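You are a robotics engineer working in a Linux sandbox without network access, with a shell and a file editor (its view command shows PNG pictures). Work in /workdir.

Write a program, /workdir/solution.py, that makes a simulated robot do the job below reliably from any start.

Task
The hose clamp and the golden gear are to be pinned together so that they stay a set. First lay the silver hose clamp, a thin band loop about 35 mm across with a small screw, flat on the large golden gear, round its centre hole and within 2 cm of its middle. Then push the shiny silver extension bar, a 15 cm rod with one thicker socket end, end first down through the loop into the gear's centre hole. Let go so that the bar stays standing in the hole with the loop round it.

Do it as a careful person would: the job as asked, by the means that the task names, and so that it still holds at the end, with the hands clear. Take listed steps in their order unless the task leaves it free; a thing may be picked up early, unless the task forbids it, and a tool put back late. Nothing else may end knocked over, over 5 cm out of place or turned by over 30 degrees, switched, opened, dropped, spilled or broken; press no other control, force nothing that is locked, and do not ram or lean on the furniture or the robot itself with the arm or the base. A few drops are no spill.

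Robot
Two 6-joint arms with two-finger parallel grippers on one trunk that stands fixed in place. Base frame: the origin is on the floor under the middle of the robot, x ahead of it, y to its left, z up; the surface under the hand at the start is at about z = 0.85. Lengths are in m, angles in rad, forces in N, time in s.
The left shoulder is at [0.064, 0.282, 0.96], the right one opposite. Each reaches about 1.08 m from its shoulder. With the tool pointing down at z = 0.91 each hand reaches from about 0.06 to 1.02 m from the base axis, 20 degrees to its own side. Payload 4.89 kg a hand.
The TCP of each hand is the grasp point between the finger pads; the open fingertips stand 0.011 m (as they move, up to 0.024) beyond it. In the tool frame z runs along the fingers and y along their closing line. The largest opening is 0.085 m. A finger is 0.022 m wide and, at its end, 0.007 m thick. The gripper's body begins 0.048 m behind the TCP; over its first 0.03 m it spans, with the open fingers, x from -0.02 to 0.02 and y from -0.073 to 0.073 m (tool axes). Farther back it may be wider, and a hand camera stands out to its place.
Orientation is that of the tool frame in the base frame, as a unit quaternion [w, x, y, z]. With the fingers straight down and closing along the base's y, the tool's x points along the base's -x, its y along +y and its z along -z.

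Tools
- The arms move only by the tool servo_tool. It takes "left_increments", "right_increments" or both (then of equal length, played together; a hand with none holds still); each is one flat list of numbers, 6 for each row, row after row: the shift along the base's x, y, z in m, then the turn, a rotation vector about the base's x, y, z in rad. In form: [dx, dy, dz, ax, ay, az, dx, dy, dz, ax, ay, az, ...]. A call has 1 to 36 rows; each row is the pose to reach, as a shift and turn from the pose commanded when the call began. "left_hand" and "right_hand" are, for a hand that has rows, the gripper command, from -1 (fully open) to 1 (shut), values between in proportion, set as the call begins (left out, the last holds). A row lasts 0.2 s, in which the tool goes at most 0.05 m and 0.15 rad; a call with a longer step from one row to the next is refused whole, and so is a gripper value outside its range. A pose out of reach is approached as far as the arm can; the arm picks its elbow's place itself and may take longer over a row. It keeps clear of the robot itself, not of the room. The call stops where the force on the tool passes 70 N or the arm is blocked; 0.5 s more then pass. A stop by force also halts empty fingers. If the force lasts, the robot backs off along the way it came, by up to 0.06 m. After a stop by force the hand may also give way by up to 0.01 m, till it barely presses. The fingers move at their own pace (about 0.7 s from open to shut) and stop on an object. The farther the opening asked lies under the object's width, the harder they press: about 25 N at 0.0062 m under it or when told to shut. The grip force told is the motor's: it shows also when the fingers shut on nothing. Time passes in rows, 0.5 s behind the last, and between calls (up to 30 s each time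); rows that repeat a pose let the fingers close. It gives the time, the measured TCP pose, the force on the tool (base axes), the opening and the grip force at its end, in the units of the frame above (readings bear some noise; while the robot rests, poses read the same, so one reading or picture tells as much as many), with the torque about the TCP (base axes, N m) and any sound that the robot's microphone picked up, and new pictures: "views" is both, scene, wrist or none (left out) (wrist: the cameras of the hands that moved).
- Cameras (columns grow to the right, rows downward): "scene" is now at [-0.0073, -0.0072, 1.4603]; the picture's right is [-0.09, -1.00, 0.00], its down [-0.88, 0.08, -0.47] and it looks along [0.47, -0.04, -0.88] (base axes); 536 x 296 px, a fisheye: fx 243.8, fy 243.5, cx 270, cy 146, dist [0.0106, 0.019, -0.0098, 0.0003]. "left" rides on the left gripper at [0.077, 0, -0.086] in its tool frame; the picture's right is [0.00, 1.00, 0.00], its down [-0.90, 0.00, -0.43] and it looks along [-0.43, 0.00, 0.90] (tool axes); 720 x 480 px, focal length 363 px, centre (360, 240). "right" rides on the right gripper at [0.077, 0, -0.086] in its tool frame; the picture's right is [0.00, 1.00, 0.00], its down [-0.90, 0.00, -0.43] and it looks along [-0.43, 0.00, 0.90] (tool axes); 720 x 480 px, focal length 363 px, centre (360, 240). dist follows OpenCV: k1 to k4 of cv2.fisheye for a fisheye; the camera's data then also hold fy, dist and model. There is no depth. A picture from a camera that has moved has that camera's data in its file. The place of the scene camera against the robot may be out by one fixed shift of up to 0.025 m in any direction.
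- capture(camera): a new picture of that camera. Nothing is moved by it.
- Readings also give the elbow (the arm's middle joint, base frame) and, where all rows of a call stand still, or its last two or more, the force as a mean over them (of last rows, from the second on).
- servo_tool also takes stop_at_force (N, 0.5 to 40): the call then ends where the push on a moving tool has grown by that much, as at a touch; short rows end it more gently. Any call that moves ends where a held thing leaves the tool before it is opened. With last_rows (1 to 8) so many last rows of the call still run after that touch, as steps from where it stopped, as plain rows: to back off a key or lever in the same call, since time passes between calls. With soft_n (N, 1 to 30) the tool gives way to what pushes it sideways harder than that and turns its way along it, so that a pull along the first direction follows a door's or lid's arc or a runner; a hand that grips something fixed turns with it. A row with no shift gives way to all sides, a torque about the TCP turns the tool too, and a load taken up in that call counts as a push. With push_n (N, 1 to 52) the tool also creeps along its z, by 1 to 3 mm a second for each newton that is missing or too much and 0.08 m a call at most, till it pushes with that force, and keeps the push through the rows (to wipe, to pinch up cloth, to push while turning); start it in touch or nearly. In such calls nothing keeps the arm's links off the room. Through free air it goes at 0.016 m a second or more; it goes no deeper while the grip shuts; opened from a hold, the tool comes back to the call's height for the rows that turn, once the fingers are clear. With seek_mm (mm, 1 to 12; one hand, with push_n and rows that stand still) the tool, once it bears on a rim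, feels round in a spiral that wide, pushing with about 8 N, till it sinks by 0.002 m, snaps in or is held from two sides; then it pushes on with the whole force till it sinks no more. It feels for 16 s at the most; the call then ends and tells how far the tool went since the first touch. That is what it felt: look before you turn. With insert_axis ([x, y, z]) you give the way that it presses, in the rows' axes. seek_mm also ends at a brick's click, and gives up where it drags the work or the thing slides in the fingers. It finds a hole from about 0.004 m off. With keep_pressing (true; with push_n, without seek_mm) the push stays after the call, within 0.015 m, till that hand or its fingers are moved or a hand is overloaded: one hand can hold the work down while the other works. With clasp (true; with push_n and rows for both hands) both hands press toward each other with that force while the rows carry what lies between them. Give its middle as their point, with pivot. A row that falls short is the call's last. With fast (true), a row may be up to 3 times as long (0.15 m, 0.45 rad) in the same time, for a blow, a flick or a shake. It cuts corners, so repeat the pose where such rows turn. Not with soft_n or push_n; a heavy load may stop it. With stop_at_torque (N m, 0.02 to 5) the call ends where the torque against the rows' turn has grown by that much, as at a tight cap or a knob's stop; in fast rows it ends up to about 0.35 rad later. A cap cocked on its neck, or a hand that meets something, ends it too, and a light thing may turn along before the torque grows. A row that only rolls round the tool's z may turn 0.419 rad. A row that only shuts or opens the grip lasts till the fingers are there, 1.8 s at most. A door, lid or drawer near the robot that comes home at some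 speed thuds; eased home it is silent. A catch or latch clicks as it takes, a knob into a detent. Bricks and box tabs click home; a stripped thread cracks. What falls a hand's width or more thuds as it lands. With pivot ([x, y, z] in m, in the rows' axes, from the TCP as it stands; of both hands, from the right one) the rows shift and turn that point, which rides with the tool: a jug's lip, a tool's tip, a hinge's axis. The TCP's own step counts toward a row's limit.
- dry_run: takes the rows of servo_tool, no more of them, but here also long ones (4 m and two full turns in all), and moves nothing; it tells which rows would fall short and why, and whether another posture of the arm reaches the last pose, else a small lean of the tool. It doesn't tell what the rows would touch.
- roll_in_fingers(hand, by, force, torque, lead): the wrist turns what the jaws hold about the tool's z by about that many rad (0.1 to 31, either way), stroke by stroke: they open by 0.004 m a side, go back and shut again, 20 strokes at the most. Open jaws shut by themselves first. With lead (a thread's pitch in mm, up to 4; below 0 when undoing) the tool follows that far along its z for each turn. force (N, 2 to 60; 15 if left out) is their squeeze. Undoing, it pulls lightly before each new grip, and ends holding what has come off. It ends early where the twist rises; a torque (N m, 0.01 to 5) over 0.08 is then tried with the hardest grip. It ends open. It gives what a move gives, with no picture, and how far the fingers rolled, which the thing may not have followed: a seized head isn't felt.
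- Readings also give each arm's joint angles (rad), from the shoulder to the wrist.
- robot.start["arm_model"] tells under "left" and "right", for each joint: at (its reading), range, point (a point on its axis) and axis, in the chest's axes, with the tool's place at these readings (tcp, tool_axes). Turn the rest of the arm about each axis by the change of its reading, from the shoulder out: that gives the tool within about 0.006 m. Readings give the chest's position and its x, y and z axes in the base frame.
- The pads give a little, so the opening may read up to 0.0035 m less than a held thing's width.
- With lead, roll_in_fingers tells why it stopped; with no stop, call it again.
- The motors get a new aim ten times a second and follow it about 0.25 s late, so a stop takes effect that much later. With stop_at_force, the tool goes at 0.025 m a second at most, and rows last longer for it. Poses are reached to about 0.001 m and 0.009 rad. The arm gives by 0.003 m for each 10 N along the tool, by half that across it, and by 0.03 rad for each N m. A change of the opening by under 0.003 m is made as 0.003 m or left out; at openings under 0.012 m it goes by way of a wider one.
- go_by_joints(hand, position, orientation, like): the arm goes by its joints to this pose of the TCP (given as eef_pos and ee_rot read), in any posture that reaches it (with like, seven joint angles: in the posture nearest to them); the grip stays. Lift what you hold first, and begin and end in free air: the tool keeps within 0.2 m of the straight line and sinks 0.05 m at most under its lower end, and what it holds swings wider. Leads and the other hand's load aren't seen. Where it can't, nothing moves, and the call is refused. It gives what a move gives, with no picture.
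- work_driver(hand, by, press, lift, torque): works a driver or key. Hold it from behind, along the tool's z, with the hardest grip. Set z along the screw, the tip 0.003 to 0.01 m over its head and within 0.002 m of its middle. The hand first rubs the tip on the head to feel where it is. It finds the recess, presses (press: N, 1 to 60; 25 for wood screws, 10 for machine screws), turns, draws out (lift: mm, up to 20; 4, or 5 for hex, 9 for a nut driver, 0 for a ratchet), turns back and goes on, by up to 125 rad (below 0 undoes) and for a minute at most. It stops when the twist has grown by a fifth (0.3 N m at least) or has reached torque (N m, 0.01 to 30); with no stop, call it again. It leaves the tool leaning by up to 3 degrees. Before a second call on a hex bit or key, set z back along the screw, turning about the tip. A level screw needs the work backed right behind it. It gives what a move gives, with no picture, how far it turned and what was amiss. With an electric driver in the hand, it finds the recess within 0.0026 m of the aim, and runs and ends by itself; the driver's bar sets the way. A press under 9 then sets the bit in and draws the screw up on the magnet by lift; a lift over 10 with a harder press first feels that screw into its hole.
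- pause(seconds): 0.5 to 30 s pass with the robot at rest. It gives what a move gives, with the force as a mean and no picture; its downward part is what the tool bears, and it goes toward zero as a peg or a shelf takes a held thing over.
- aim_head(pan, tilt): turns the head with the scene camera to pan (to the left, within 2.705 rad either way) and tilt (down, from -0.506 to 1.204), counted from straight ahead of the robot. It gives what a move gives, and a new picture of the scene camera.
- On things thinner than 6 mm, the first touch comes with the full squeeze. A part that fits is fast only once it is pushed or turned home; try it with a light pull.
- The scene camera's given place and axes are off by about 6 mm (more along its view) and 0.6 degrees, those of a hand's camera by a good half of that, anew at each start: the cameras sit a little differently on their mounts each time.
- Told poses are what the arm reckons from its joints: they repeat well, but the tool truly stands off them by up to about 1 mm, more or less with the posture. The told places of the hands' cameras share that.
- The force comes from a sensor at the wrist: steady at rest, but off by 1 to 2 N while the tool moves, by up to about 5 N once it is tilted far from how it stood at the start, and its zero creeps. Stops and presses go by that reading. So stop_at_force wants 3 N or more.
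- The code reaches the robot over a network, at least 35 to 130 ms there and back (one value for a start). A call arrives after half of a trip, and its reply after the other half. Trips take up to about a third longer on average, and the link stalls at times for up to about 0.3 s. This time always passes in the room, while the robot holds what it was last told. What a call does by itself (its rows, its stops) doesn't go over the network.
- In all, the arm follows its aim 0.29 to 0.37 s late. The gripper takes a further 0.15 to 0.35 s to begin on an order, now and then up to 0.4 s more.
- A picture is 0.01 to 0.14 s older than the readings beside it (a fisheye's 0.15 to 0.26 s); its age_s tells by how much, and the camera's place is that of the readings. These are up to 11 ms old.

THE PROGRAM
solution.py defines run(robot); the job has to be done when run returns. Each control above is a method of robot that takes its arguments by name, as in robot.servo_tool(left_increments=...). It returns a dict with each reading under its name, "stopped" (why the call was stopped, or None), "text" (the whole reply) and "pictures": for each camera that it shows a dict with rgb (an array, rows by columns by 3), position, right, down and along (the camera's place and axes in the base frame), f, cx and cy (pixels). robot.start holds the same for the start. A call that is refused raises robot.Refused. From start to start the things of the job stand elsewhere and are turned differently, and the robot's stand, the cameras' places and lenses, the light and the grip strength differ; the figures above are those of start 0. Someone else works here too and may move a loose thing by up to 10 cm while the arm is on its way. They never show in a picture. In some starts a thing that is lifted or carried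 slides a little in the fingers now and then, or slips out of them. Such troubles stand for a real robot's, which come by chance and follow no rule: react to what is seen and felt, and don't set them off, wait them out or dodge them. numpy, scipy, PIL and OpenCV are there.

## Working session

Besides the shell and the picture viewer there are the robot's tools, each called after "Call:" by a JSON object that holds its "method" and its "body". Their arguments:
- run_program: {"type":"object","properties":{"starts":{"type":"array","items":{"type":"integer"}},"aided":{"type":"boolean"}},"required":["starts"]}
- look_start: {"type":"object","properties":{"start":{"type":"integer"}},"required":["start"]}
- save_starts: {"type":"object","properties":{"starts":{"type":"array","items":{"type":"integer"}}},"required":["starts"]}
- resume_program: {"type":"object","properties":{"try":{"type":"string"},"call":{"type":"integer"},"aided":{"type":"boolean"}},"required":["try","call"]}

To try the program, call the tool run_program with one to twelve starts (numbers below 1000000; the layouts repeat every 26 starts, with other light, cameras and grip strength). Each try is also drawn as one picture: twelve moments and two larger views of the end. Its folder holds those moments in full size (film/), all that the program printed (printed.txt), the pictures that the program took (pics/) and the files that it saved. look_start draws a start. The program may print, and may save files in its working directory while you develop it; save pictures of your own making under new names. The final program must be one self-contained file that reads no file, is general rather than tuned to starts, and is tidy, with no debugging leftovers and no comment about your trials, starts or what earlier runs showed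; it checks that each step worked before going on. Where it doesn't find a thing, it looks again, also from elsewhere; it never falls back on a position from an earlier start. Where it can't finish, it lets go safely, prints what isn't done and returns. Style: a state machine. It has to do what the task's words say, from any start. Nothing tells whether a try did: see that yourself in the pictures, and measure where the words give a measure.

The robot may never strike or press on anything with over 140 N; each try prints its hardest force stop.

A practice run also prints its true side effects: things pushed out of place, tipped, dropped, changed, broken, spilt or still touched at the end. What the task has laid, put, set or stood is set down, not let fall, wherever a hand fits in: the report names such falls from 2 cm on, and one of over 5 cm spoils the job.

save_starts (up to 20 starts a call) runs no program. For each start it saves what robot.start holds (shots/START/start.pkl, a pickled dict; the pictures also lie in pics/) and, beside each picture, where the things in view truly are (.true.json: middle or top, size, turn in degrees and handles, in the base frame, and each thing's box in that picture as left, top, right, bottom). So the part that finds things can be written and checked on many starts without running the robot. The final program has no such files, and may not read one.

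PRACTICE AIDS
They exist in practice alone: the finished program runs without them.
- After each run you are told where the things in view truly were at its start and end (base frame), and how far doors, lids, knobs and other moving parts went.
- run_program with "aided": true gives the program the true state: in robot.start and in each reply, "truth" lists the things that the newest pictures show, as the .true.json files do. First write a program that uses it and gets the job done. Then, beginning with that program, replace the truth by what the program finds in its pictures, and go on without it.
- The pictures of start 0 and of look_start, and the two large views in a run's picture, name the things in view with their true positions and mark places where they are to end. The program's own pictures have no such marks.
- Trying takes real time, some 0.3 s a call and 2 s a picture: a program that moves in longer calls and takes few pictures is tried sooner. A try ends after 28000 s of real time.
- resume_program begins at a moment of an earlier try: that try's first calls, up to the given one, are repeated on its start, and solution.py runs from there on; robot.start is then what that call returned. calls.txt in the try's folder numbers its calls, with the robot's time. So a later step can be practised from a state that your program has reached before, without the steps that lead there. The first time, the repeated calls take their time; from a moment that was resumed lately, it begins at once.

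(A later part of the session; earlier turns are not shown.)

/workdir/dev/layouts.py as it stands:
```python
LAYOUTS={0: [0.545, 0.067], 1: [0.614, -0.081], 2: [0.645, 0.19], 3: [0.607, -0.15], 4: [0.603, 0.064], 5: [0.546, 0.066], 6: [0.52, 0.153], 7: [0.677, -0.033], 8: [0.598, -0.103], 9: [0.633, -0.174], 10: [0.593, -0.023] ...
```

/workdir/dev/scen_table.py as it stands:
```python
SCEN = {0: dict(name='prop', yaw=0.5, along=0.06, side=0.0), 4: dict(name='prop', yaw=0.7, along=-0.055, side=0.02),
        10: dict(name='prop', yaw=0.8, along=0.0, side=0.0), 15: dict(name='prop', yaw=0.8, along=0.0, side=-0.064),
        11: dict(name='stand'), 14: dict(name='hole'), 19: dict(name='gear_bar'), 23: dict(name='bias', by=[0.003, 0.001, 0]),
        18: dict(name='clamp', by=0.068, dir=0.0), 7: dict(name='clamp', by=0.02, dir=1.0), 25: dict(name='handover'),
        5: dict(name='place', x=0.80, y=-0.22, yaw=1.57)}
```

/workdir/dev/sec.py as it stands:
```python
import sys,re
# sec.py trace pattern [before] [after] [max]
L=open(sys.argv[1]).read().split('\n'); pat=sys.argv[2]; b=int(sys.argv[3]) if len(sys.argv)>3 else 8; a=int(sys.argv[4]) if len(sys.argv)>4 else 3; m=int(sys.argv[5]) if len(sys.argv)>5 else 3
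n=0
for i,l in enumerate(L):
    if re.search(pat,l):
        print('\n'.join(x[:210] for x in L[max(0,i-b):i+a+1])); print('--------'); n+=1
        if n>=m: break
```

Call:
{"method": "run_program", "body": {"starts": [0,4,10,15,11,14,19,23,18,7,25,5], "aided": true}}

```text
start 0: the program ran to its end; ended at 257 s after 139 calls; force stops 0; side effects: none; picture: runs/013_start0/film.png
truly, at the start (base frame, m): 35 mm hose clamp middle [0.568, -0.075, 0.854], turned -85.0 degrees; golden primary gear middle [0.545, 0.067, 0.86], turned 151.0 degrees; extension bar middle [0.656, 0.009, 0.859], turned -89.0 degrees; M10 x 105 head bolt middle [0.904, -0.076, 0.86], turned -129.0 degrees; black wire connector middle [0.903, -0.057, 0.858], turned -141.0 degrees; M10 x 105 head bolt middle [0.922, -0.209, 0.86], turned -77.0 degrees; M10 x 105 head bolt middle [0.929, -0.163, 0.86], turned -77.0 degrees; M6 x 22 flange bolt middle [0.94, -0.123, 0.857], turned -153.0 degrees; M6 x 51 flange bolt middle [0.944, -0.159, 0.857], turned -63.0 degrees; M5 x 15 flange bolt middle [0.946, -0.238, 0.857], turned -178.0 degrees
truly, at the end (base frame, m): 35 mm hose clamp middle [0.545, 0.064, 0.875], turned -85.0 degrees; golden primary gear middle [0.545, 0.067, 0.86], turned 151.0 degrees; extension bar middle [0.546, 0.068, 0.925], turned 42.0 degrees
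truly, parts that move: oil pump gear turns from 0 (shut) to 360 (open) degrees: -0 at the start, -0 to -0 on the way, -0 at the end
turn_bar: staged
Done: the bar stands in the gear's hole with the clamp round it.

start 4: the program ran to its end; ended at 1092 s after 567 calls; force stops 0; side effects: extension bar on the floor; extension bar was dropped, not set down; picture: runs/013_start4/film.png
truly, at the start (base frame, m): 35 mm hose clamp middle [0.654, 0.294, 0.854], turned -7.0 degrees; golden primary gear middle [0.603, 0.064, 0.86], turned 66.0 degrees; extension bar middle [0.608, -0.195, 0.859], turned 161.0 degrees
truly, at the end (base frame, m): 35 mm hose clamp middle [0.608, 0.065, 0.875], turned -8.0 degrees; golden primary gear middle [0.603, 0.064, 0.86], turned 66.0 degrees; extension bar middle [0.473, -0.074, 0.006], turned 105.0 degrees
truly, parts that move: oil pump gear turns from 0 (shut) to 360 (open) degrees: -0 at the start, -0 to -0 on the way, -0 at the end
turn_bar: staged
take_bar: the bar is not seen where it was
take_bar: the bar is not seen where it was
take_bar: the bar is not seen where it was
take_bar: the bar is not seen where it was
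Not done: the bar is not in the gear (the bar was not found).

start 10: the program ran to its end; ended at 613 s after 284 calls; force stops 0; side effects: none; picture: runs/013_start10/film.png
truly, at the start (base frame, m): 35 mm hose clamp middle [0.673, 0.392, 0.854], turned 98.0 degrees; golden primary gear middle [0.593, -0.023, 0.86], turned 42.0 degrees; extension bar middle [0.536, -0.24, 0.859], turned 56.0 degrees
truly, at the end (base frame, m): 35 mm hose clamp middle [0.592, -0.019, 0.875], turned 97.0 degrees; golden primary gear middle [0.593, -0.023, 0.86], turned 42.0 degrees; extension bar middle [0.627, -0.034, 0.876], turned 83.0 degrees; steel oil cup middle [0.75, -0.66, 0.873], turned -90.0 degrees
turn_bar: staged
move_bar: the fingers did not shut on the right width
move_bar: the fingers did not shut on the right width
move_bar: the fingertips did not meet the surface where it should be
move_bar: the fingertips did not meet the surface where it should be
move_bar: the fingertips did not meet the surface where it should be
move_bar: the fingers did not shut on the right width
move_bar: the fingertips did not meet the surface where it should be
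move_bar: the fingers did not shut on the right width
move_bar: the fingertips did not meet the surface where it should be
move_bar: the fingers did not shut on the right width
move_bar: the fingertips did not meet the surface where it should be
move_bar: the fingers did not shut on the right width
move_bar: the fingertips did not meet the surface where it should be
move_bar: the fingertips did not meet the surface where it should be
move_bar: the fingertips did not meet the surface where it should be
move_bar: the fingertips did not meet the surface where it should be
Not done: the bar is not in the gear (too many attempts failed).

start 15: the program ran to its end; ended at 216 s after 122 calls; force stops 0; side effects: none; picture: runs/013_start15/film.png
truly, at the start (base frame, m): 35 mm hose clamp middle [0.761, 0.346, 0.854], turned -171.0 degrees; golden primary gear middle [0.644, -0.01, 0.86], turned 35.0 degrees; extension bar middle [0.771, -0.079, 0.859], turned -64.0 degrees
truly, at the end (base frame, m): 35 mm hose clamp middle [0.64, -0.011, 0.875], turned -172.0 degrees; golden primary gear middle [0.644, -0.01, 0.86], turned 35.0 degrees; extension bar middle [0.643, -0.011, 0.925], turned -131.0 degrees
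truly, parts that move: oil pump gear turns from 0 (shut) to 360 (open) degrees: -0 at the start, -0 to -0 on the way, -0 at the end
turn_bar: the right arm did not get where it should
Done: the bar stands in the gear's hole with the clamp round it.

start 11: the program ran to its end; ended at 194 s after 107 calls; force stops 0; side effects: none; picture: runs/013_start11/film.png
truly, at the start (base frame, m): 35 mm hose clamp middle [0.727, 0.4, 0.854], turned 9.0 degrees; golden primary gear middle [0.583, 0.192, 0.86], turned 54.0 degrees; extension bar middle [0.644, -0.202, 0.859], turned 118.0 degrees; M10 x 105 head bolt middle [0.922, -0.109, 0.86], turned -77.0 degrees; M10 x 105 head bolt middle [0.904, 0.024, 0.86], turned -129.0 degrees; thin black lead middle [0.958, 0.214, 0.857]; M10 x 105 head bolt middle [0.929, -0.063, 0.86], turned -77.0 degrees
truly, at the end (base frame, m): 35 mm hose clamp middle [0.584, 0.192, 0.875], turned 9.0 degrees; golden primary gear middle [0.583, 0.192, 0.86], turned 54.0 degrees; extension bar middle [0.582, 0.19, 0.925], turned -117.0 degrees; steel oil cup middle [0.75, -0.61, 0.873], turned -90.0 degrees
truly, parts that move: oil pump gear turns from 0 (shut) to 360 (open) degrees: -0 at the start, -0 to -0 on the way, -0 at the end
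bring_bar: staged
Done: the bar stands in the gear's hole with the clamp round it.

start 14: the program ran to its end; ended at 204 s after 112 calls; force stops 0; side effects: none; picture: runs/013_start14/film.png
truly, at the start (base frame, m): 35 mm hose clamp middle [0.524, 0.331, 0.854], turned -20.0 degrees; golden primary gear middle [0.595, -0.1, 0.86], turned -79.0 degrees; extension bar middle [0.707, -0.293, 0.859], turned -39.0 degrees; M6 x 25 flange bolt middle [0.846, -0.338, 0.857], turned 147.0 degrees; M6 x 42 flange bolt middle [0.929, -0.304, 0.857], turned 63.0 degrees; black wire connector middle [0.903, 0.043, 0.858], turned -141.0 degrees; M10 x 105 head bolt middle [0.904, 0.024, 0.86], turned -129.0 degrees; steel oil cup middle [0.75, -0.61, 0.873], turned -90.0 degrees
truly, at the end (base frame, m): 35 mm hose clamp middle [0.597, -0.101, 0.875], turned -18.0 degrees; golden primary gear middle [0.595, -0.1, 0.86], turned -79.0 degrees; extension bar middle [0.594, -0.102, 0.925], turned -130.0 degrees; steel oil cup middle [0.75, -0.61, 0.873], turned -90.0 degrees
truly, parts that move: oil pump gear turns from 0 (shut) to 360 (open) degrees: -0 at the start, -0 to -0 on the way, -0 at the end
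take_bar: the bar is not held where it should be
bring_bar: staged
Done: the bar stands in the gear's hole with the clamp round it.

start 19: the program ran to its end; ended at 416 s after 238 calls; force stops 0; side effects: none; picture: runs/013_start19/film.png
truly, at the start (base frame, m): 35 mm hose clamp middle [0.477, 0.045, 0.854], turned 56.0 degrees; golden primary gear middle [0.494, 0.179, 0.86], turned 68.0 degrees; extension bar middle [0.602, -0.339, 0.859], turned 74.0 degrees; M6 x 25 flange bolt middle [0.796, -0.338, 0.857], turned 147.0 degrees
truly, at the end (base frame, m): 35 mm hose clamp middle [0.496, 0.182, 0.875], turned 63.0 degrees; golden primary gear middle [0.494, 0.179, 0.86], turned 68.0 degrees; extension bar middle [0.495, 0.181, 0.925], turned 49.0 degrees; steel oil cup middle [0.7, -0.61, 0.873], turned -90.0 degrees
truly, parts that move: oil pump gear turns from 0 (shut) to 360 (open) degrees: -0 at the start, -0 to -0 on the way, -0 at the end
take_bar: the load slipped out of the fingers
turn_bar: the load slipped out of the fingers
align_bar: the gear is not seen where it was
turn_bar: the load slipped out of the fingers
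turn_bar: the load slipped out of the fingers
Done: the bar stands in the gear's hole with the clamp round it.

start 23: the program ran to its end; ended at 211 s after 129 calls; force stops 0; side effects: none; picture: runs/013_start23/film.png
truly, at the start (base frame, m): 35 mm hose clamp middle [0.634, 0.418, 0.854], turned -3.0 degrees; golden primary gear middle [0.545, 0.106, 0.86], turned -96.0 degrees; extension bar middle [0.626, -0.132, 0.859], turned 54.0 degrees
truly, at the end (base frame, m): 35 mm hose clamp middle [0.548, 0.105, 0.875], turned -2.0 degrees; golden primary gear middle [0.545, 0.106, 0.86], turned -96.0 degrees; extension bar middle [0.545, 0.105, 0.925], turned -124.0 degrees; steel oil cup middle [0.75, -0.61, 0.873], turned -90.0 degrees
Done: the bar stands in the gear's hole with the clamp round it.

start 18: the program ran to its end; ended at 187 s after 114 calls; force stops 0; side effects: none; picture: runs/013_start18/film.png
truly, at the start (base frame, m): 35 mm hose clamp middle [0.485, 0.132, 0.854], turned 123.0 degrees; golden primary gear middle [0.684, 0.096, 0.86], turned -110.0 degrees; extension bar middle [0.572, -0.271, 0.859], turned -93.0 degrees; M6 x 25 flange bolt middle [0.796, -0.338, 0.857], turned 147.0 degrees; M6 x 42 flange bolt middle [0.879, -0.304, 0.857], turned 63.0 degrees; M4 x 10 pan screw middle [0.891, -0.305, 0.855], turned -89.0 degrees; M6 x 25 flange bolt middle [0.9, -0.284, 0.857], turned -86.0 degrees; sealing washer middle [0.904, -0.262, 0.853], turned -90.0 degrees; M6 x 18 socket screw middle [0.917, -0.302, 0.857], turned 93.0 degrees; M10 x 105 head bolt middle [0.872, -0.109, 0.86], turned -77.0 degrees; long pickup cable middle [0.927, -0.287, 0.859]; M5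 x 15 flange bolt middle [0.896, -0.138, 0.857], turned -178.0 degrees; steel oil cup middle [0.7, -0.61, 0.873], turned -90.0 degrees; M10 x 105 head bolt middle [0.911, -0.145, 0.86], turned -92.0 degrees; M10 x 115 head bolt middle [0.942, -0.253, 0.86], turned -8.0 degrees; oil pump gear middle [0.943, -0.151, 0.89], turned to -0.0 degrees (shut 0.0, open 360.0)
truly, at the end (base frame, m): 35 mm hose clamp middle [0.681, 0.1, 0.875], turned 140.0 degrees; golden primary gear middle [0.684, 0.096, 0.86], turned -110.0 degrees; extension bar middle [0.683, 0.094, 0.925], turned -125.0 degrees; steel oil cup middle [0.7, -0.61, 0.873], turned -90.0 degrees
truly, parts that move: oil pump gear turns from 0 (shut) to 360 (open) degrees: -0 at the start, -0 to -0 on the way, -0 at the end
lay_clamp: staged
Done: the bar stands in the gear's hole with the clamp round it.

start 7: the program ran to its end; ended at 218 s after 125 calls; force stops 0; side effects: none; picture: runs/013_start7/film.png
truly, at the start (base frame, m): 35 mm hose clamp middle [0.567, 0.208, 0.854], turned -158.0 degrees; golden primary gear middle [0.677, -0.033, 0.86], turned 6.0 degrees; extension bar middle [0.668, -0.39, 0.859], turned -144.0 degrees; brass cable eye middle [0.954, 0.148, 0.87], turned 107.0 degrees; thin black lead middle [0.958, 0.164, 0.857]; M6 x 25 flange bolt middle [0.846, -0.388, 0.857], turned 147.0 degrees; earth lead middle [1.02, 0.22, 0.858]; black wire connector middle [0.903, -0.007, 0.858], turned -141.0 degrees; ribbed starter cable middle [1.026, 0.181, 0.863]; rubber grommet middle [0.982, 0.072, 0.858], turned -90.0 degrees; booted cable terminal middle [1.042, 0.321, 0.862], turned 51.0 degrees; M10 x 105 head bolt middle [0.904, -0.026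, 0.86], turned -129.0 degrees
truly, at the end (base frame, m): 35 mm hose clamp middle [0.673, -0.035, 0.875], turned -161.0 degrees; golden primary gear middle [0.677, -0.033, 0.86], turned 6.0 degrees; extension bar middle [0.676, -0.035, 0.925], turned -133.0 degrees; steel oil cup middle [0.75, -0.66, 0.873], turned -90.0 degrees
truly, parts that move: oil pump gear turns from 0 (shut) to 360 (open) degrees: -0 at the start, -0 to -0 on the way, -0 at the end
lay_clamp: staged
take_bar: the bar is not seen where it was
Done: the bar stands in the gear's hole with the clamp round it.

start 25: the program ran to its end; ended at 208 s after 118 calls; force stops 0; side effects: none; picture: runs/013_start25/film.png
truly, at the start (base frame, m): 35 mm hose clamp middle [0.702, 0.193, 0.854], turned 60.0 degrees; golden primary gear middle [0.651, -0.235, 0.86], turned 105.0 degrees; extension bar middle [0.681, -0.457, 0.859], turned -92.0 degrees; steel oil cup middle [0.8, -0.71, 0.873], turned -90.0 degrees; M6 x 25 flange bolt middle [0.896, -0.438, 0.857], turned 147.0 degrees
truly, at the end (base frame, m): 35 mm hose clamp middle [0.653, -0.233, 0.875], turned 60.0 degrees; golden primary gear middle [0.651, -0.235, 0.86], turned 105.0 degrees; extension bar middle [0.649, -0.236, 0.925], turned -147.0 degrees
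truly, parts that move: oil pump gear turns from 0 (shut) to 360 (open) degrees: -0 at the start, -0 to -0 on the way, -0 at the end
Done: the bar stands in the gear's hole with the clamp round it.

start 5: the program ran to its end; ended at 214 s after 122 calls; force stops 0; side effects: none; picture: runs/013_start5/film.png
truly, at the start (base frame, m): 35 mm hose clamp middle [0.678, 0.34, 0.854], turned 33.0 degrees; golden primary gear middle [0.546, 0.066, 0.86], turned 179.0 degrees; extension bar middle [0.616, -0.144, 0.859], turned -94.0 degrees
truly, at the end (base frame, m): 35 mm hose clamp middle [0.546, 0.067, 0.875], turned 33.0 degrees; golden primary gear middle [0.546, 0.066, 0.86], turned 179.0 degrees; extension bar middle [0.544, 0.064, 0.925], turned -138.0 degrees; steel oil cup middle [0.75, -0.66, 0.873], turned -90.0 degrees
truly, parts that move: oil pump gear turns from 0 (shut) to 360 (open) degrees: -0 at the start, -0 to -0 on the way, -0 at the end
turn_bar: staged
Done: the bar stands in the gear's hole with the clamp round it.
```

```bash
cd /workdir && cat > dev/brief.sh <<'E'
#!/bin/bash
# brief.sh run pattern nlines [filter]
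awk -v p="$2" '$0~p{f=1} f' /workdir/runs/$1/trace.txt | grep -vE '^(chest|head|elbow)' | grep -vE "${4:-^XXX}" | sed -E "s/\[\('clamp'.*\('bar', /bar /; s/\[\('gear'.*\('bar', /bar /; s/NOT stopped in (row [0-9]+).*/STOP \1/; s/ +/ /g" | cut -c1-140 | head -$3
E
chmod +x dev/brief.sh; dev/brief.sh 013_start4 '>>> turn_bar' 95 'spot_gear|fit_gear|socket_ev|open 0.085'
```

```text
>>> turn_bar: staged
== recover t=132 cpu=13
 r 3 [0.5822 0.0437 0.9531] 1.57 -0.61 err [-0.7 -0.2 0.1] open 0.0404 F [-0.5, -0.3, 0.1] ['heard: thud']
== survey t=138 cpu=13
 pic 24 left bar [0.473, -0.074, 0.006], 105.0, 177)]
 spot_bar [(0.08 [ 0.8688 -0.428 0.8556] 105) (0.08 [0.8775 0.4056 0.8556] 75) (0.06 [ 0.8501 -0.3897 0.8556] 81)]
 pic 25 left bar [0.473, -0.074, 0.006], 105.0, 177)]
 spot_bar [(0.03 [0.5718 0.0159 0.8556] 6) (0.03 [0.6302 0.1181 0.8556] 93) (0.03 [0.5472 0.3119 0.8556] 87)]
 pic 26 left bar [0.473, -0.074, 0.006], 105.0, 177)]
 spot_bar [(0.05 [0.6455 0.0257 0.8556] 75) (0.04 [0.5547 0.0458 0.8556] 138) (0.03 [0.6574 0.0942 0.8556] 84)]
 pic 27 left bar [0.473, -0.074, 0.006], 105.0, 177)]
 spot_bar [(0.06 [0.5689 0.1052 0.8556] 33) (0.05 [0.6425 0.0967 0.8556] 120) (0.04 [0.6554 0.0436 0.8556] 114)]
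 pic 28 right bar [0.473, -0.074, 0.006], 105.0, 177)]
 spot_bar [(0.17 [0.8701 0.0715 0.8556] 78) (0.09 [ 0.7728 -0.5583 0.8556] 144) (0.07 [ 0.7716 -0.1077 0.8556] 39)]
 pic 29 left bar [0.473, -0.074, 0.006], 105.0, 177)]
 spot_bar [(0.05 [0.5777 0.1274 0.8556] 162) (0.05 [ 0.9149 -0.0227 0.8556] 54) (0.05 [0.6468 0.0237 0.8556] 93)]
 pic 30 right bar [0.473, -0.074, 0.006], 105.0, 177)]
 spot_bar [(0.12 [ 0.8465 -0.6355 0.8556] 99) (0.06 [ 0.7359 -0.6186 0.8556] 51) (0.06 [ 0.8581 -0.4453 0.8556] 87)]
 pic 31 left bar [0.473, -0.074, 0.006], 105.0, 177)]
 spot_bar [(0.04 [0.6423 0.0348 0.8556] 69) (0.04 [ 0.7213 -0.0452 0.8556] 171) (0.04 [0.6604 0.074 0.8556] 60)]
 pic 32 left bar [0.473, -0.074, 0.006], 105.0, 177)]
 spot_bar [(0.05 [ 0.7106 -0.0496 0.8556] 171) (0.05 [0.5943 0.1579 0.8556] 72) (0.04 [0.6301 0.0178 0.8556] 171)]
 pic 33 left bar [0.473, -0.074, 0.006], 105.0, 177)]
 spot_bar [(0.05 [0.6416 0.0768 0.8556] 123) (0.04 [0.59 0.023 0.8556] 0) (0.04 [0.7551 0.1629 0.8556] 69)]
 pic 34 left bar [0.473, -0.074, 0.006], 105.0, 177)]
 spot_bar [(0.05 [0.7099 0.2897 0.8556] 171) (0.04 [0.5502 0.1093 0.8556] 12) (0.03 [0.86 0.1462 0.8556] 93)]
 pic 35 right bar [0.473, -0.074, 0.006], 105.0, 177)]
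 spot_bar [(0.06 [ 0.7154 -0.3903 0.8556] 171) (0.05 [ 0.3928 -0.318 0.8556] 42) (0.05 [ 0.6076 -0.0089 0.8556] 132)]
 pic 36 left bar [0.473, -0.074, 0.006], 105.0, 177)]
 spot_bar [(0.06 [0.7938 0.6357 0.8556] 72) (0.05 [0.8558 0.6273 0.8556] 45) (0.04 [0.7552 0.5018 0.8556] 69)]
 pic 37 right bar [0.473, -0.074, 0.006], 105.0, 177)]
 spot_bar [(0.06 [ 0.7563 -0.179 0.8556] 69) (0.05 [ 0.7381 -0.5759 0.8556] 6) (0.04 [ 0.7476 -0.6232 0.8556] 72)]
 pic 38 left bar [0.473, -0.074, 0.006], 105.0, 177)]
 spot_bar [(0.07 [ 0.6557 -0.2901 0.8556] 114) (0.05 [0.6435 0.0407 0.8556] 66) (0.04 [0.4278 0.0537 0.8556] 96)]
 pic 39 right bar [0.473, -0.074, 0.006], 105.0, 177)]
 fit_lying_bar (0.02 [ 0.6519 -0.3019 0.8556] 112)
 fit_lying_bar (0.05 [ 0.6475 -0.303 0.8556] 303)
 pic 40 left bar [0.473, -0.074, 0.006], 105.0, 177)]
 spot_bar [(0.06 [ 0.6844 -0.0794 0.8556] 120) (0.05 [ 0.862 -0.004 0.8556] 78) (0.04 [0.7641 0.0932 0.8556] 18)]
 fit_lying_bar (0.33 [ 0.6832 -0.0975 0.8556] 122)
 fit_lying_bar (0.32 [ 0.683 -0.0944 0.8556] 299)
== inspect_gear t=231 cpu=29
 pic 41 left bar [0.473, -0.074, 0.006], 105.0, 177)]
 fit_clamp_on_gear (0.81 [0.604 0.0659 0.871 ] 5)
== find_bar t=233 cpu=30
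 pic 42 right bar [0.473, -0.074, 0.006], 105.0, 177)]
 spot_bar [(0.06 [0.6429 0.0806 0.8556] 117) (0.05 [0.8103 0.0515 0.8556] 39) (0.05 [0.6406 0.0164 0.8556] 72)]
 pic 43 left bar [0.473, -0.074, 0.006], 105.0, 177)]
 spot_bar [(0.07 [0.6514 0.0305 0.8556] 81) (0.04 [0.5697 0.0167 0.8556] 15) (0.03 [0.5318 0.0365 0.8556] 165)]
 pic 44 left bar [0.473, -0.074, 0.006], 105.0, 177)]
 spot_bar [(0.04 [0.6431 0.0403 0.8556] 66) (0.03 [ 0.6807 -0.1404 0.8556] 147) (0.03 [0.5459 0.3169 0.8556] 87)]
 pic 45 right bar [0.473, -0.074, 0.006], 105.0, 177)]
 spot_bar [(0.11 [ 0.8465 -0.6355 0.8556] 99) (0.07 [ 0.8485 -0.59 0.8556] 90) (0.06 [ 0.7499 -0.5814 0.8556] 15)]
 pic 46 right bar [0.473, -0.074, 0.006], 105.0, 177)]
 spot_bar [(0.17 [0.8704 0.0693 0.8556] 78) (0.10 [0.8615 0.0288 0.8556] 72) (0.08 [ 0.7732 -0.1061 0.8556] 39)]
 pic 47 left bar [0.473, -0.074, 0.006], 105.0, 177)]
 spot_bar [(0.05 [0.5834 0.1237 0.8556] 165) (0.04 [0.6618 0.0407 0.8556] 105) (0.04 [ 0.9039 -0.0419 0.8556] 45)]
 pic 48 left bar [0.473, -0.074, 0.006], 105.0, 177)]
 spot_bar [(0.06 [0.5644 0.103 0.8556] 30) (0.05 [0.6465 0.0942 0.8556] 111) (0.05 [0.655 0.0386 0.8556] 111)]
 pic 49 right bar [0.473, -0.074, 0.006], 105.0, 177)]
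 spot_bar [(0.06 [0.7191 0.0622 0.8556] 69) (0.06 [0.6503 0.0763 0.8556] 108) (0.05 [0.653 0.0343 0.8556] 96)]
 pic 50 left bar [0.473, -0.074, 0.006], 105.0, 177)]
 spot_bar [(0.05 [0.7531 0.1568 0.8556] 69) (0.05 [0.5768 0.0234 0.8556] 177) (0.04 [0.5504 0.0616 0.8556] 45)]
 pic 51 left bar [0.473, -0.074, 0.006], 105.0, 177)]
 spot_bar [(0.05 [ 0.7018 -0.0506 0.8556] 171) (0.04 [0.63 0.022 0.8556] 0) (0.03 [0.6615 0.4535 0.8556] 66)]
 pic 52 right bar [0.473, -0.074, 0.006], 105.0, 177)]
 spot_bar [(0.06 [ 0.7577 -0.1796 0.8556] 69) (0.05 [ 0.743 -0.5754 0.8556] 6) (0.04 [ 0.7383 -0.6359 0.8556] 66)]
 pic 53 right bar [0.473, -0.074, 0.006], 105.0, 177)]
 spot_bar [(0.06 [ 0.7155 -0.3904 0.8556] 171) (0.06 [0.5585 0.017 0.8556] 174) (0.06 [ 0.389 -0.3144 0.8556] 36)]
 pic 54 left bar [0.473, -0.074, 0.006], 105.0, 177)]
 spot_bar [(0.05 [0.8646 0.6367 0.8556] 45) (0.05 [0.7496 0.494 0.8556] 69) (0.04 [0.7895 0.6271 0.8556] 72)]
 pic 55 left bar [0.473, -0.074, 0.006], 105.0, 177)]
 spot_bar [(0.06 [0.7099 0.2897 0.8556] 171) (0.04 [0.5461 0.1022 0.8556] 21) (0.04 [0.9103 0.1932 0.8556] 141)]
 pic 56 right bar [0.473, -0.074, 0.006], 105.0, 177)]
 spot_bar [(0.16 [ 0.7684 -0.4025 0.8556] 114) (0.10 [ 0.7573 -0.6157 0.8556] 54) (0.07 [ 0.7273 -0.5867 0.8556] 18)]
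 pic 57 right bar [0.473, -0.074, 0.006], 105.0, 177)]
 fit_lying_bar (0.03 [ 0.7654 -0.3956 0.8556] 110)
 fit_lying_bar (0.03 [ 0.7668 -0.4232 0.8556] 294)
 pic 58 right bar [0.473, -0.074, 0.006], 105.0, 177)]
 fit_lying_bar (0.11 [ 0.7558 -0.6251 0.8556] 56)
 fit_lying_bar (0.10 [ 0.7651 -0.6115 0.8556] 237)
 pic 59 right bar [0.473, -0.074, 0.006], 105.0, 177)]
 fit_lying_bar (0.04 [ 0.7397 -0.5918 0.8556] 11)
 fit_lying_bar (0.04 [ 0.7437 -0.5886 0.8556] 192)
 pic 60 left bar [0.473, -0.074, 0.006], 105.0, 177)]
 spot_bar [(0.08 [0.646 0.0179 0.8556] 72) (0.07 [ 0.7831 -0.2527 0.8556] 117) (0.06 [0.5475 0.055 0.8556] 90)]
 pic 61 left bar [0.473, -0.074, 0.006], 105.0, 177)]
 fit_lying_bar (0.09 [0.6316 0.006 0.8556] 77)
 fit_lying_bar (0.09 [0.6395 0.0032 0.8556] 259)
 pic 62 right bar [0.473, -0.074, 0.006], 105.0, 177)]
 fit_lying_bar (0.04 [ 0.784 -0.2625 0.8556] 123)
 fit_lying_bar (0.06 [ 0.778 -0.2639 0.8556] 298)
 pic 63 left bar [0.473, -0.074, 0.006], 105.0, 177)]
 fit_lying_bar (0.27 [0.5443 0.05 0.8556] 86)
 fit_lying_bar (0.25 [0.5445 0.0598 0.8556] 274)
```

```bash
cd /workdir && dev/brief.sh 013_start10 '>>> turn_bar' 40 'spot_gear|fit_gear|socket_ev|open 0.085'; echo; python dev/sec.py runs/013_start14/trace.txt '>>> take' 7 0 1 | sed -E "s/\[\('clamp'.*\('bar', /bar /"| cut -c1-150;  python dev/sec.py runs/013_start15/trace.txt '>>> turn' 3 0 1 | cut -c1-210
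```

```text
>>> turn_bar: staged
== recover t=137 cpu=12
 r 3 [0.5929 0.0115 0.963 ] 1.57 -0.61 err [0.1 0.5 0. ] open 0.0401 F [0.7, -0.4, -1.2] 
== survey t=143 cpu=12
 pic 24 right bar [0.594, -0.023, 0.886], 89.0, 4)]
 spot_bar [(0.29 [ 0.594 -0.025 0.8556] 90) (0.12 [ 0.5957 -0.065 0.8556] 93) (0.05 [0.6046 0.0189 0.8556] 120)]
 pic 25 right bar [0.594, -0.023, 0.886], 89.0, 4)]
 spot_bar [(0.26 [ 0.5975 -0.0563 0.8556] 87) (0.12 [ 0.6038 -0.0069 0.8556] 96) (0.09 [ 0.8265 -0.2876 0.8556] 141)]
== move_bar t=150 cpu=14
 pic 26 right bar [0.594, -0.023, 0.886], 89.0, 4)]
 r 15 [ 0.5957 -0.0912 0.9535] 1.52 0.00 err [ 0.3 -0.2 0.5] open 0.0326 F [0.6, -0.8, 0.3] 
 r 2 [ 0.5957 -0.0912 0.9135] 1.52 0.00 err [0.6 0. 0.4] open 0.0326 F [0.5, -0.8, -0.6] 
 r 25 [ 0.5957 -0.0912 0.8655] 1.52 0.00 err [ 0. -0.1 8.3] open 0.0326 F [0.7, -0.9, 0.8] 3.0 STOP row 23
 r 2 [ 0.5957 -0.0912 0.8758] 1.52 0.00 err [-0.1 0.1 0.3] open 0.0326 F [0.5, -0.9, 0.4] 
 r 5 [ 0.5957 -0.0912 0.8758] 1.52 0.00 err [-0.1 0. -0.1] open 0.0187 F [0.2, -0.6, 0.1] 
 r 5 [ 0.5957 -0.0912 0.8758] 1.52 0.00 err [0. 0. 0.] open 0.0323 F [1.2, -0.5, -0.2] 
>>> move_bar: the fingers did not shut on the right width
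== recover t=168 cpu=15
 r 3 [ 0.5957 -0.0912 0.9458] 1.52 0.00 err [ 0. -0.1 -0.2] open 0.0323 F [1.0, -0.5, -0.4] 
== survey t=173 cpu=15
 pic 27 right bar [0.6, -0.023, 0.886], 86.0, 4)]
 spot_bar [(0.29 [ 0.6016 -0.0254 0.8556] 87) (0.10 [ 0.5931 -0.0855 0.8556] 81) (0.06 [0.5996 0.0409 0.8556] 96)]
 pic 28 right bar [0.6, -0.023, 0.886], 86.0, 4)]
 spot_bar [(0.27 [ 0.6008 -0.0518 0.8556] 84) (0.11 [ 0.6049 -0.001 0.8556] 87) (0.08 [0.866 0.216 0.8556] 33)]
== move_bar t=180 cpu=17
 pic 29 right bar [0.6, -0.023, 0.886], 86.0, 4)]
 r 15 [ 0.5971 -0.0866 0.9535] 1.47 0.00 err [0.2 0.2 0.1] open 0.0323 F [0.3, -0.7, 0.0] 
 r 2 [ 0.5971 -0.0866 0.9135] 1.47 0.00 err [-0.1 0.5 -0.5] open 0.0323 F [0.5, -0.5, -0.2] 
 r 25 [ 0.5971 -0.0866 0.8655] 1.47 0.00 err [0.4 0.6 8.4] open 0.0323 F [0.8, -0.5, 0.4] 3.0 STOP row 23
 r 2 [ 0.5971 -0.0866 0.8759] 1.47 0.00 err [0.2 0.5 0.1] open 0.0323 F [1.0, -0.7, -0.1] 
 r 5 [ 0.5971 -0.0866 0.8759] 1.47 0.00 err [ 0.2 0.5 -0.3] open 0.0187 F [1.0, -0.6, -0.3] 
 r 5 [ 0.5971 -0.0866 0.8759] 1.47 0.00 err [ 0.2 0.5 -0.3] open 0.0326 F [0.9, -0.8, -0.4] 
>>> move_bar: the fingers did not shut on the right width
== recover t=198 cpu=17
 r 3 [ 0.5971 -0.0866 0.9459] 1.47 0.00 err [-0.1 0.1 0.3] open 0.0326 F [0.3, -0.4, -0.4] 
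== survey t=204 cpu=17
 pic 30 right bar [0.621, -0.034, 0.876], 72.0, 112)]
 spot_bar [(0.24 [ 0.6194 -0.0386 0.8556] 72) (0.08 [ 0.6404 -0.0024 0.8556] 87) (0.04 [ 0.9196 -0.4325 0.8556] 138)]
 pic 31 right bar [0.621, -0.034, 0.876], 72.0, 112)]
 spot_bar [(0.31 [ 0.6233 -0.0354 0.8556] 75) (0.14 [ 0.6167 -0.0749 0.8556] 63) (0.08 [0.6418 0.0037 0.8556] 87)]

   r 3 [ 0.7031 -0.2902  0.8976] -0.69 -0.61 err [-0.3  0.5 -0.1] open 0.0335 F [0.8, 1.4, -1.2]   
   r 16 [ 0.7031 -0.2902  0.8676] -0.69 -0.61 err [-0.4  0.5  7.2] open 0.0335 F [0.1, 0.6, 0.0] 3.0 NOT stopped in row 14 (right hand): the force on 
   r 2 [ 0.7031 -0.2902  0.8768] -0.69 -0.61 err [-0.3  0.3  0.3] open 0.0335 F [0.9, 0.9, -1.6]   
   r 5 [ 0.7031 -0.2902  0.8768] -0.69 -0.61 err [-0.3  0.4  0.2] open 0.0112 F [1.1, 0.9, -1.7]   
   r 3 [ 0.7031 -0.2902  0.9206] -0.69 -0.61 err [-0.2  0.4  0.2] open 0.0109 F [0.5, 0.8, -2.8]   
   pic 22 right bar [0.668, -0.261, 0.896], -40.0, 11)]
      fit_bar_in_air [0.257 [ 0.6193 -0.2236  0.9035] [ 0.7739 -0.6329 -0.0238]]
>>> take_bar: the bar is not held where it should be
--------
chest position: [0.0, -0.0002, 0.9601]
chest axes: [[1.0, 0.0001, -0.0001], [-0.0001, 1.0, 0.0], [0.0001, 0.0, 1.0]]
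head pan, tilt: [0.056, 0.518] 
>>> turn_bar: the right arm did not get where it should
--------
```

```bash
cd /workdir; ls; wc -l src/*.py; cat build.sh mk_scen.sh
```

```text
build.sh
dev
mk_scen.sh
pics
runs
shots
solution.py
src
start0
summ.py
  103 src/a_head.py
  132 src/b_view.py
   85 src/c_gear.py
   55 src/d_clamp.py
  133 src/e_bar.py
  206 src/f_arm.py
  446 src/g_job.py
 1160 total
#!/bin/bash
cd /workdir; cat src/*.py > solution.py
if [ "$1" = dev ]; then
python - <<'P' >> solution.py
import re
s=open('/workdir/src/g_job.py').read(); s=s[s.index('# ---- states'):]
names=set(re.findall(r'self\.(\w+)\b(?!\()',s))&set(re.findall(r'def (\w+)\(self\)',s))
print('STATES=',sorted(names))
P
cat dev/hooks.py >> solution.py; fi
python -c "import ast;ast.parse(open('/workdir/solution.py').read())"; wc -l solution.py
#!/bin/bash
cd /workdir; ./build.sh dev; cat dev/layouts.py dev/scen_table.py dev/scen.py >> solution.py
```

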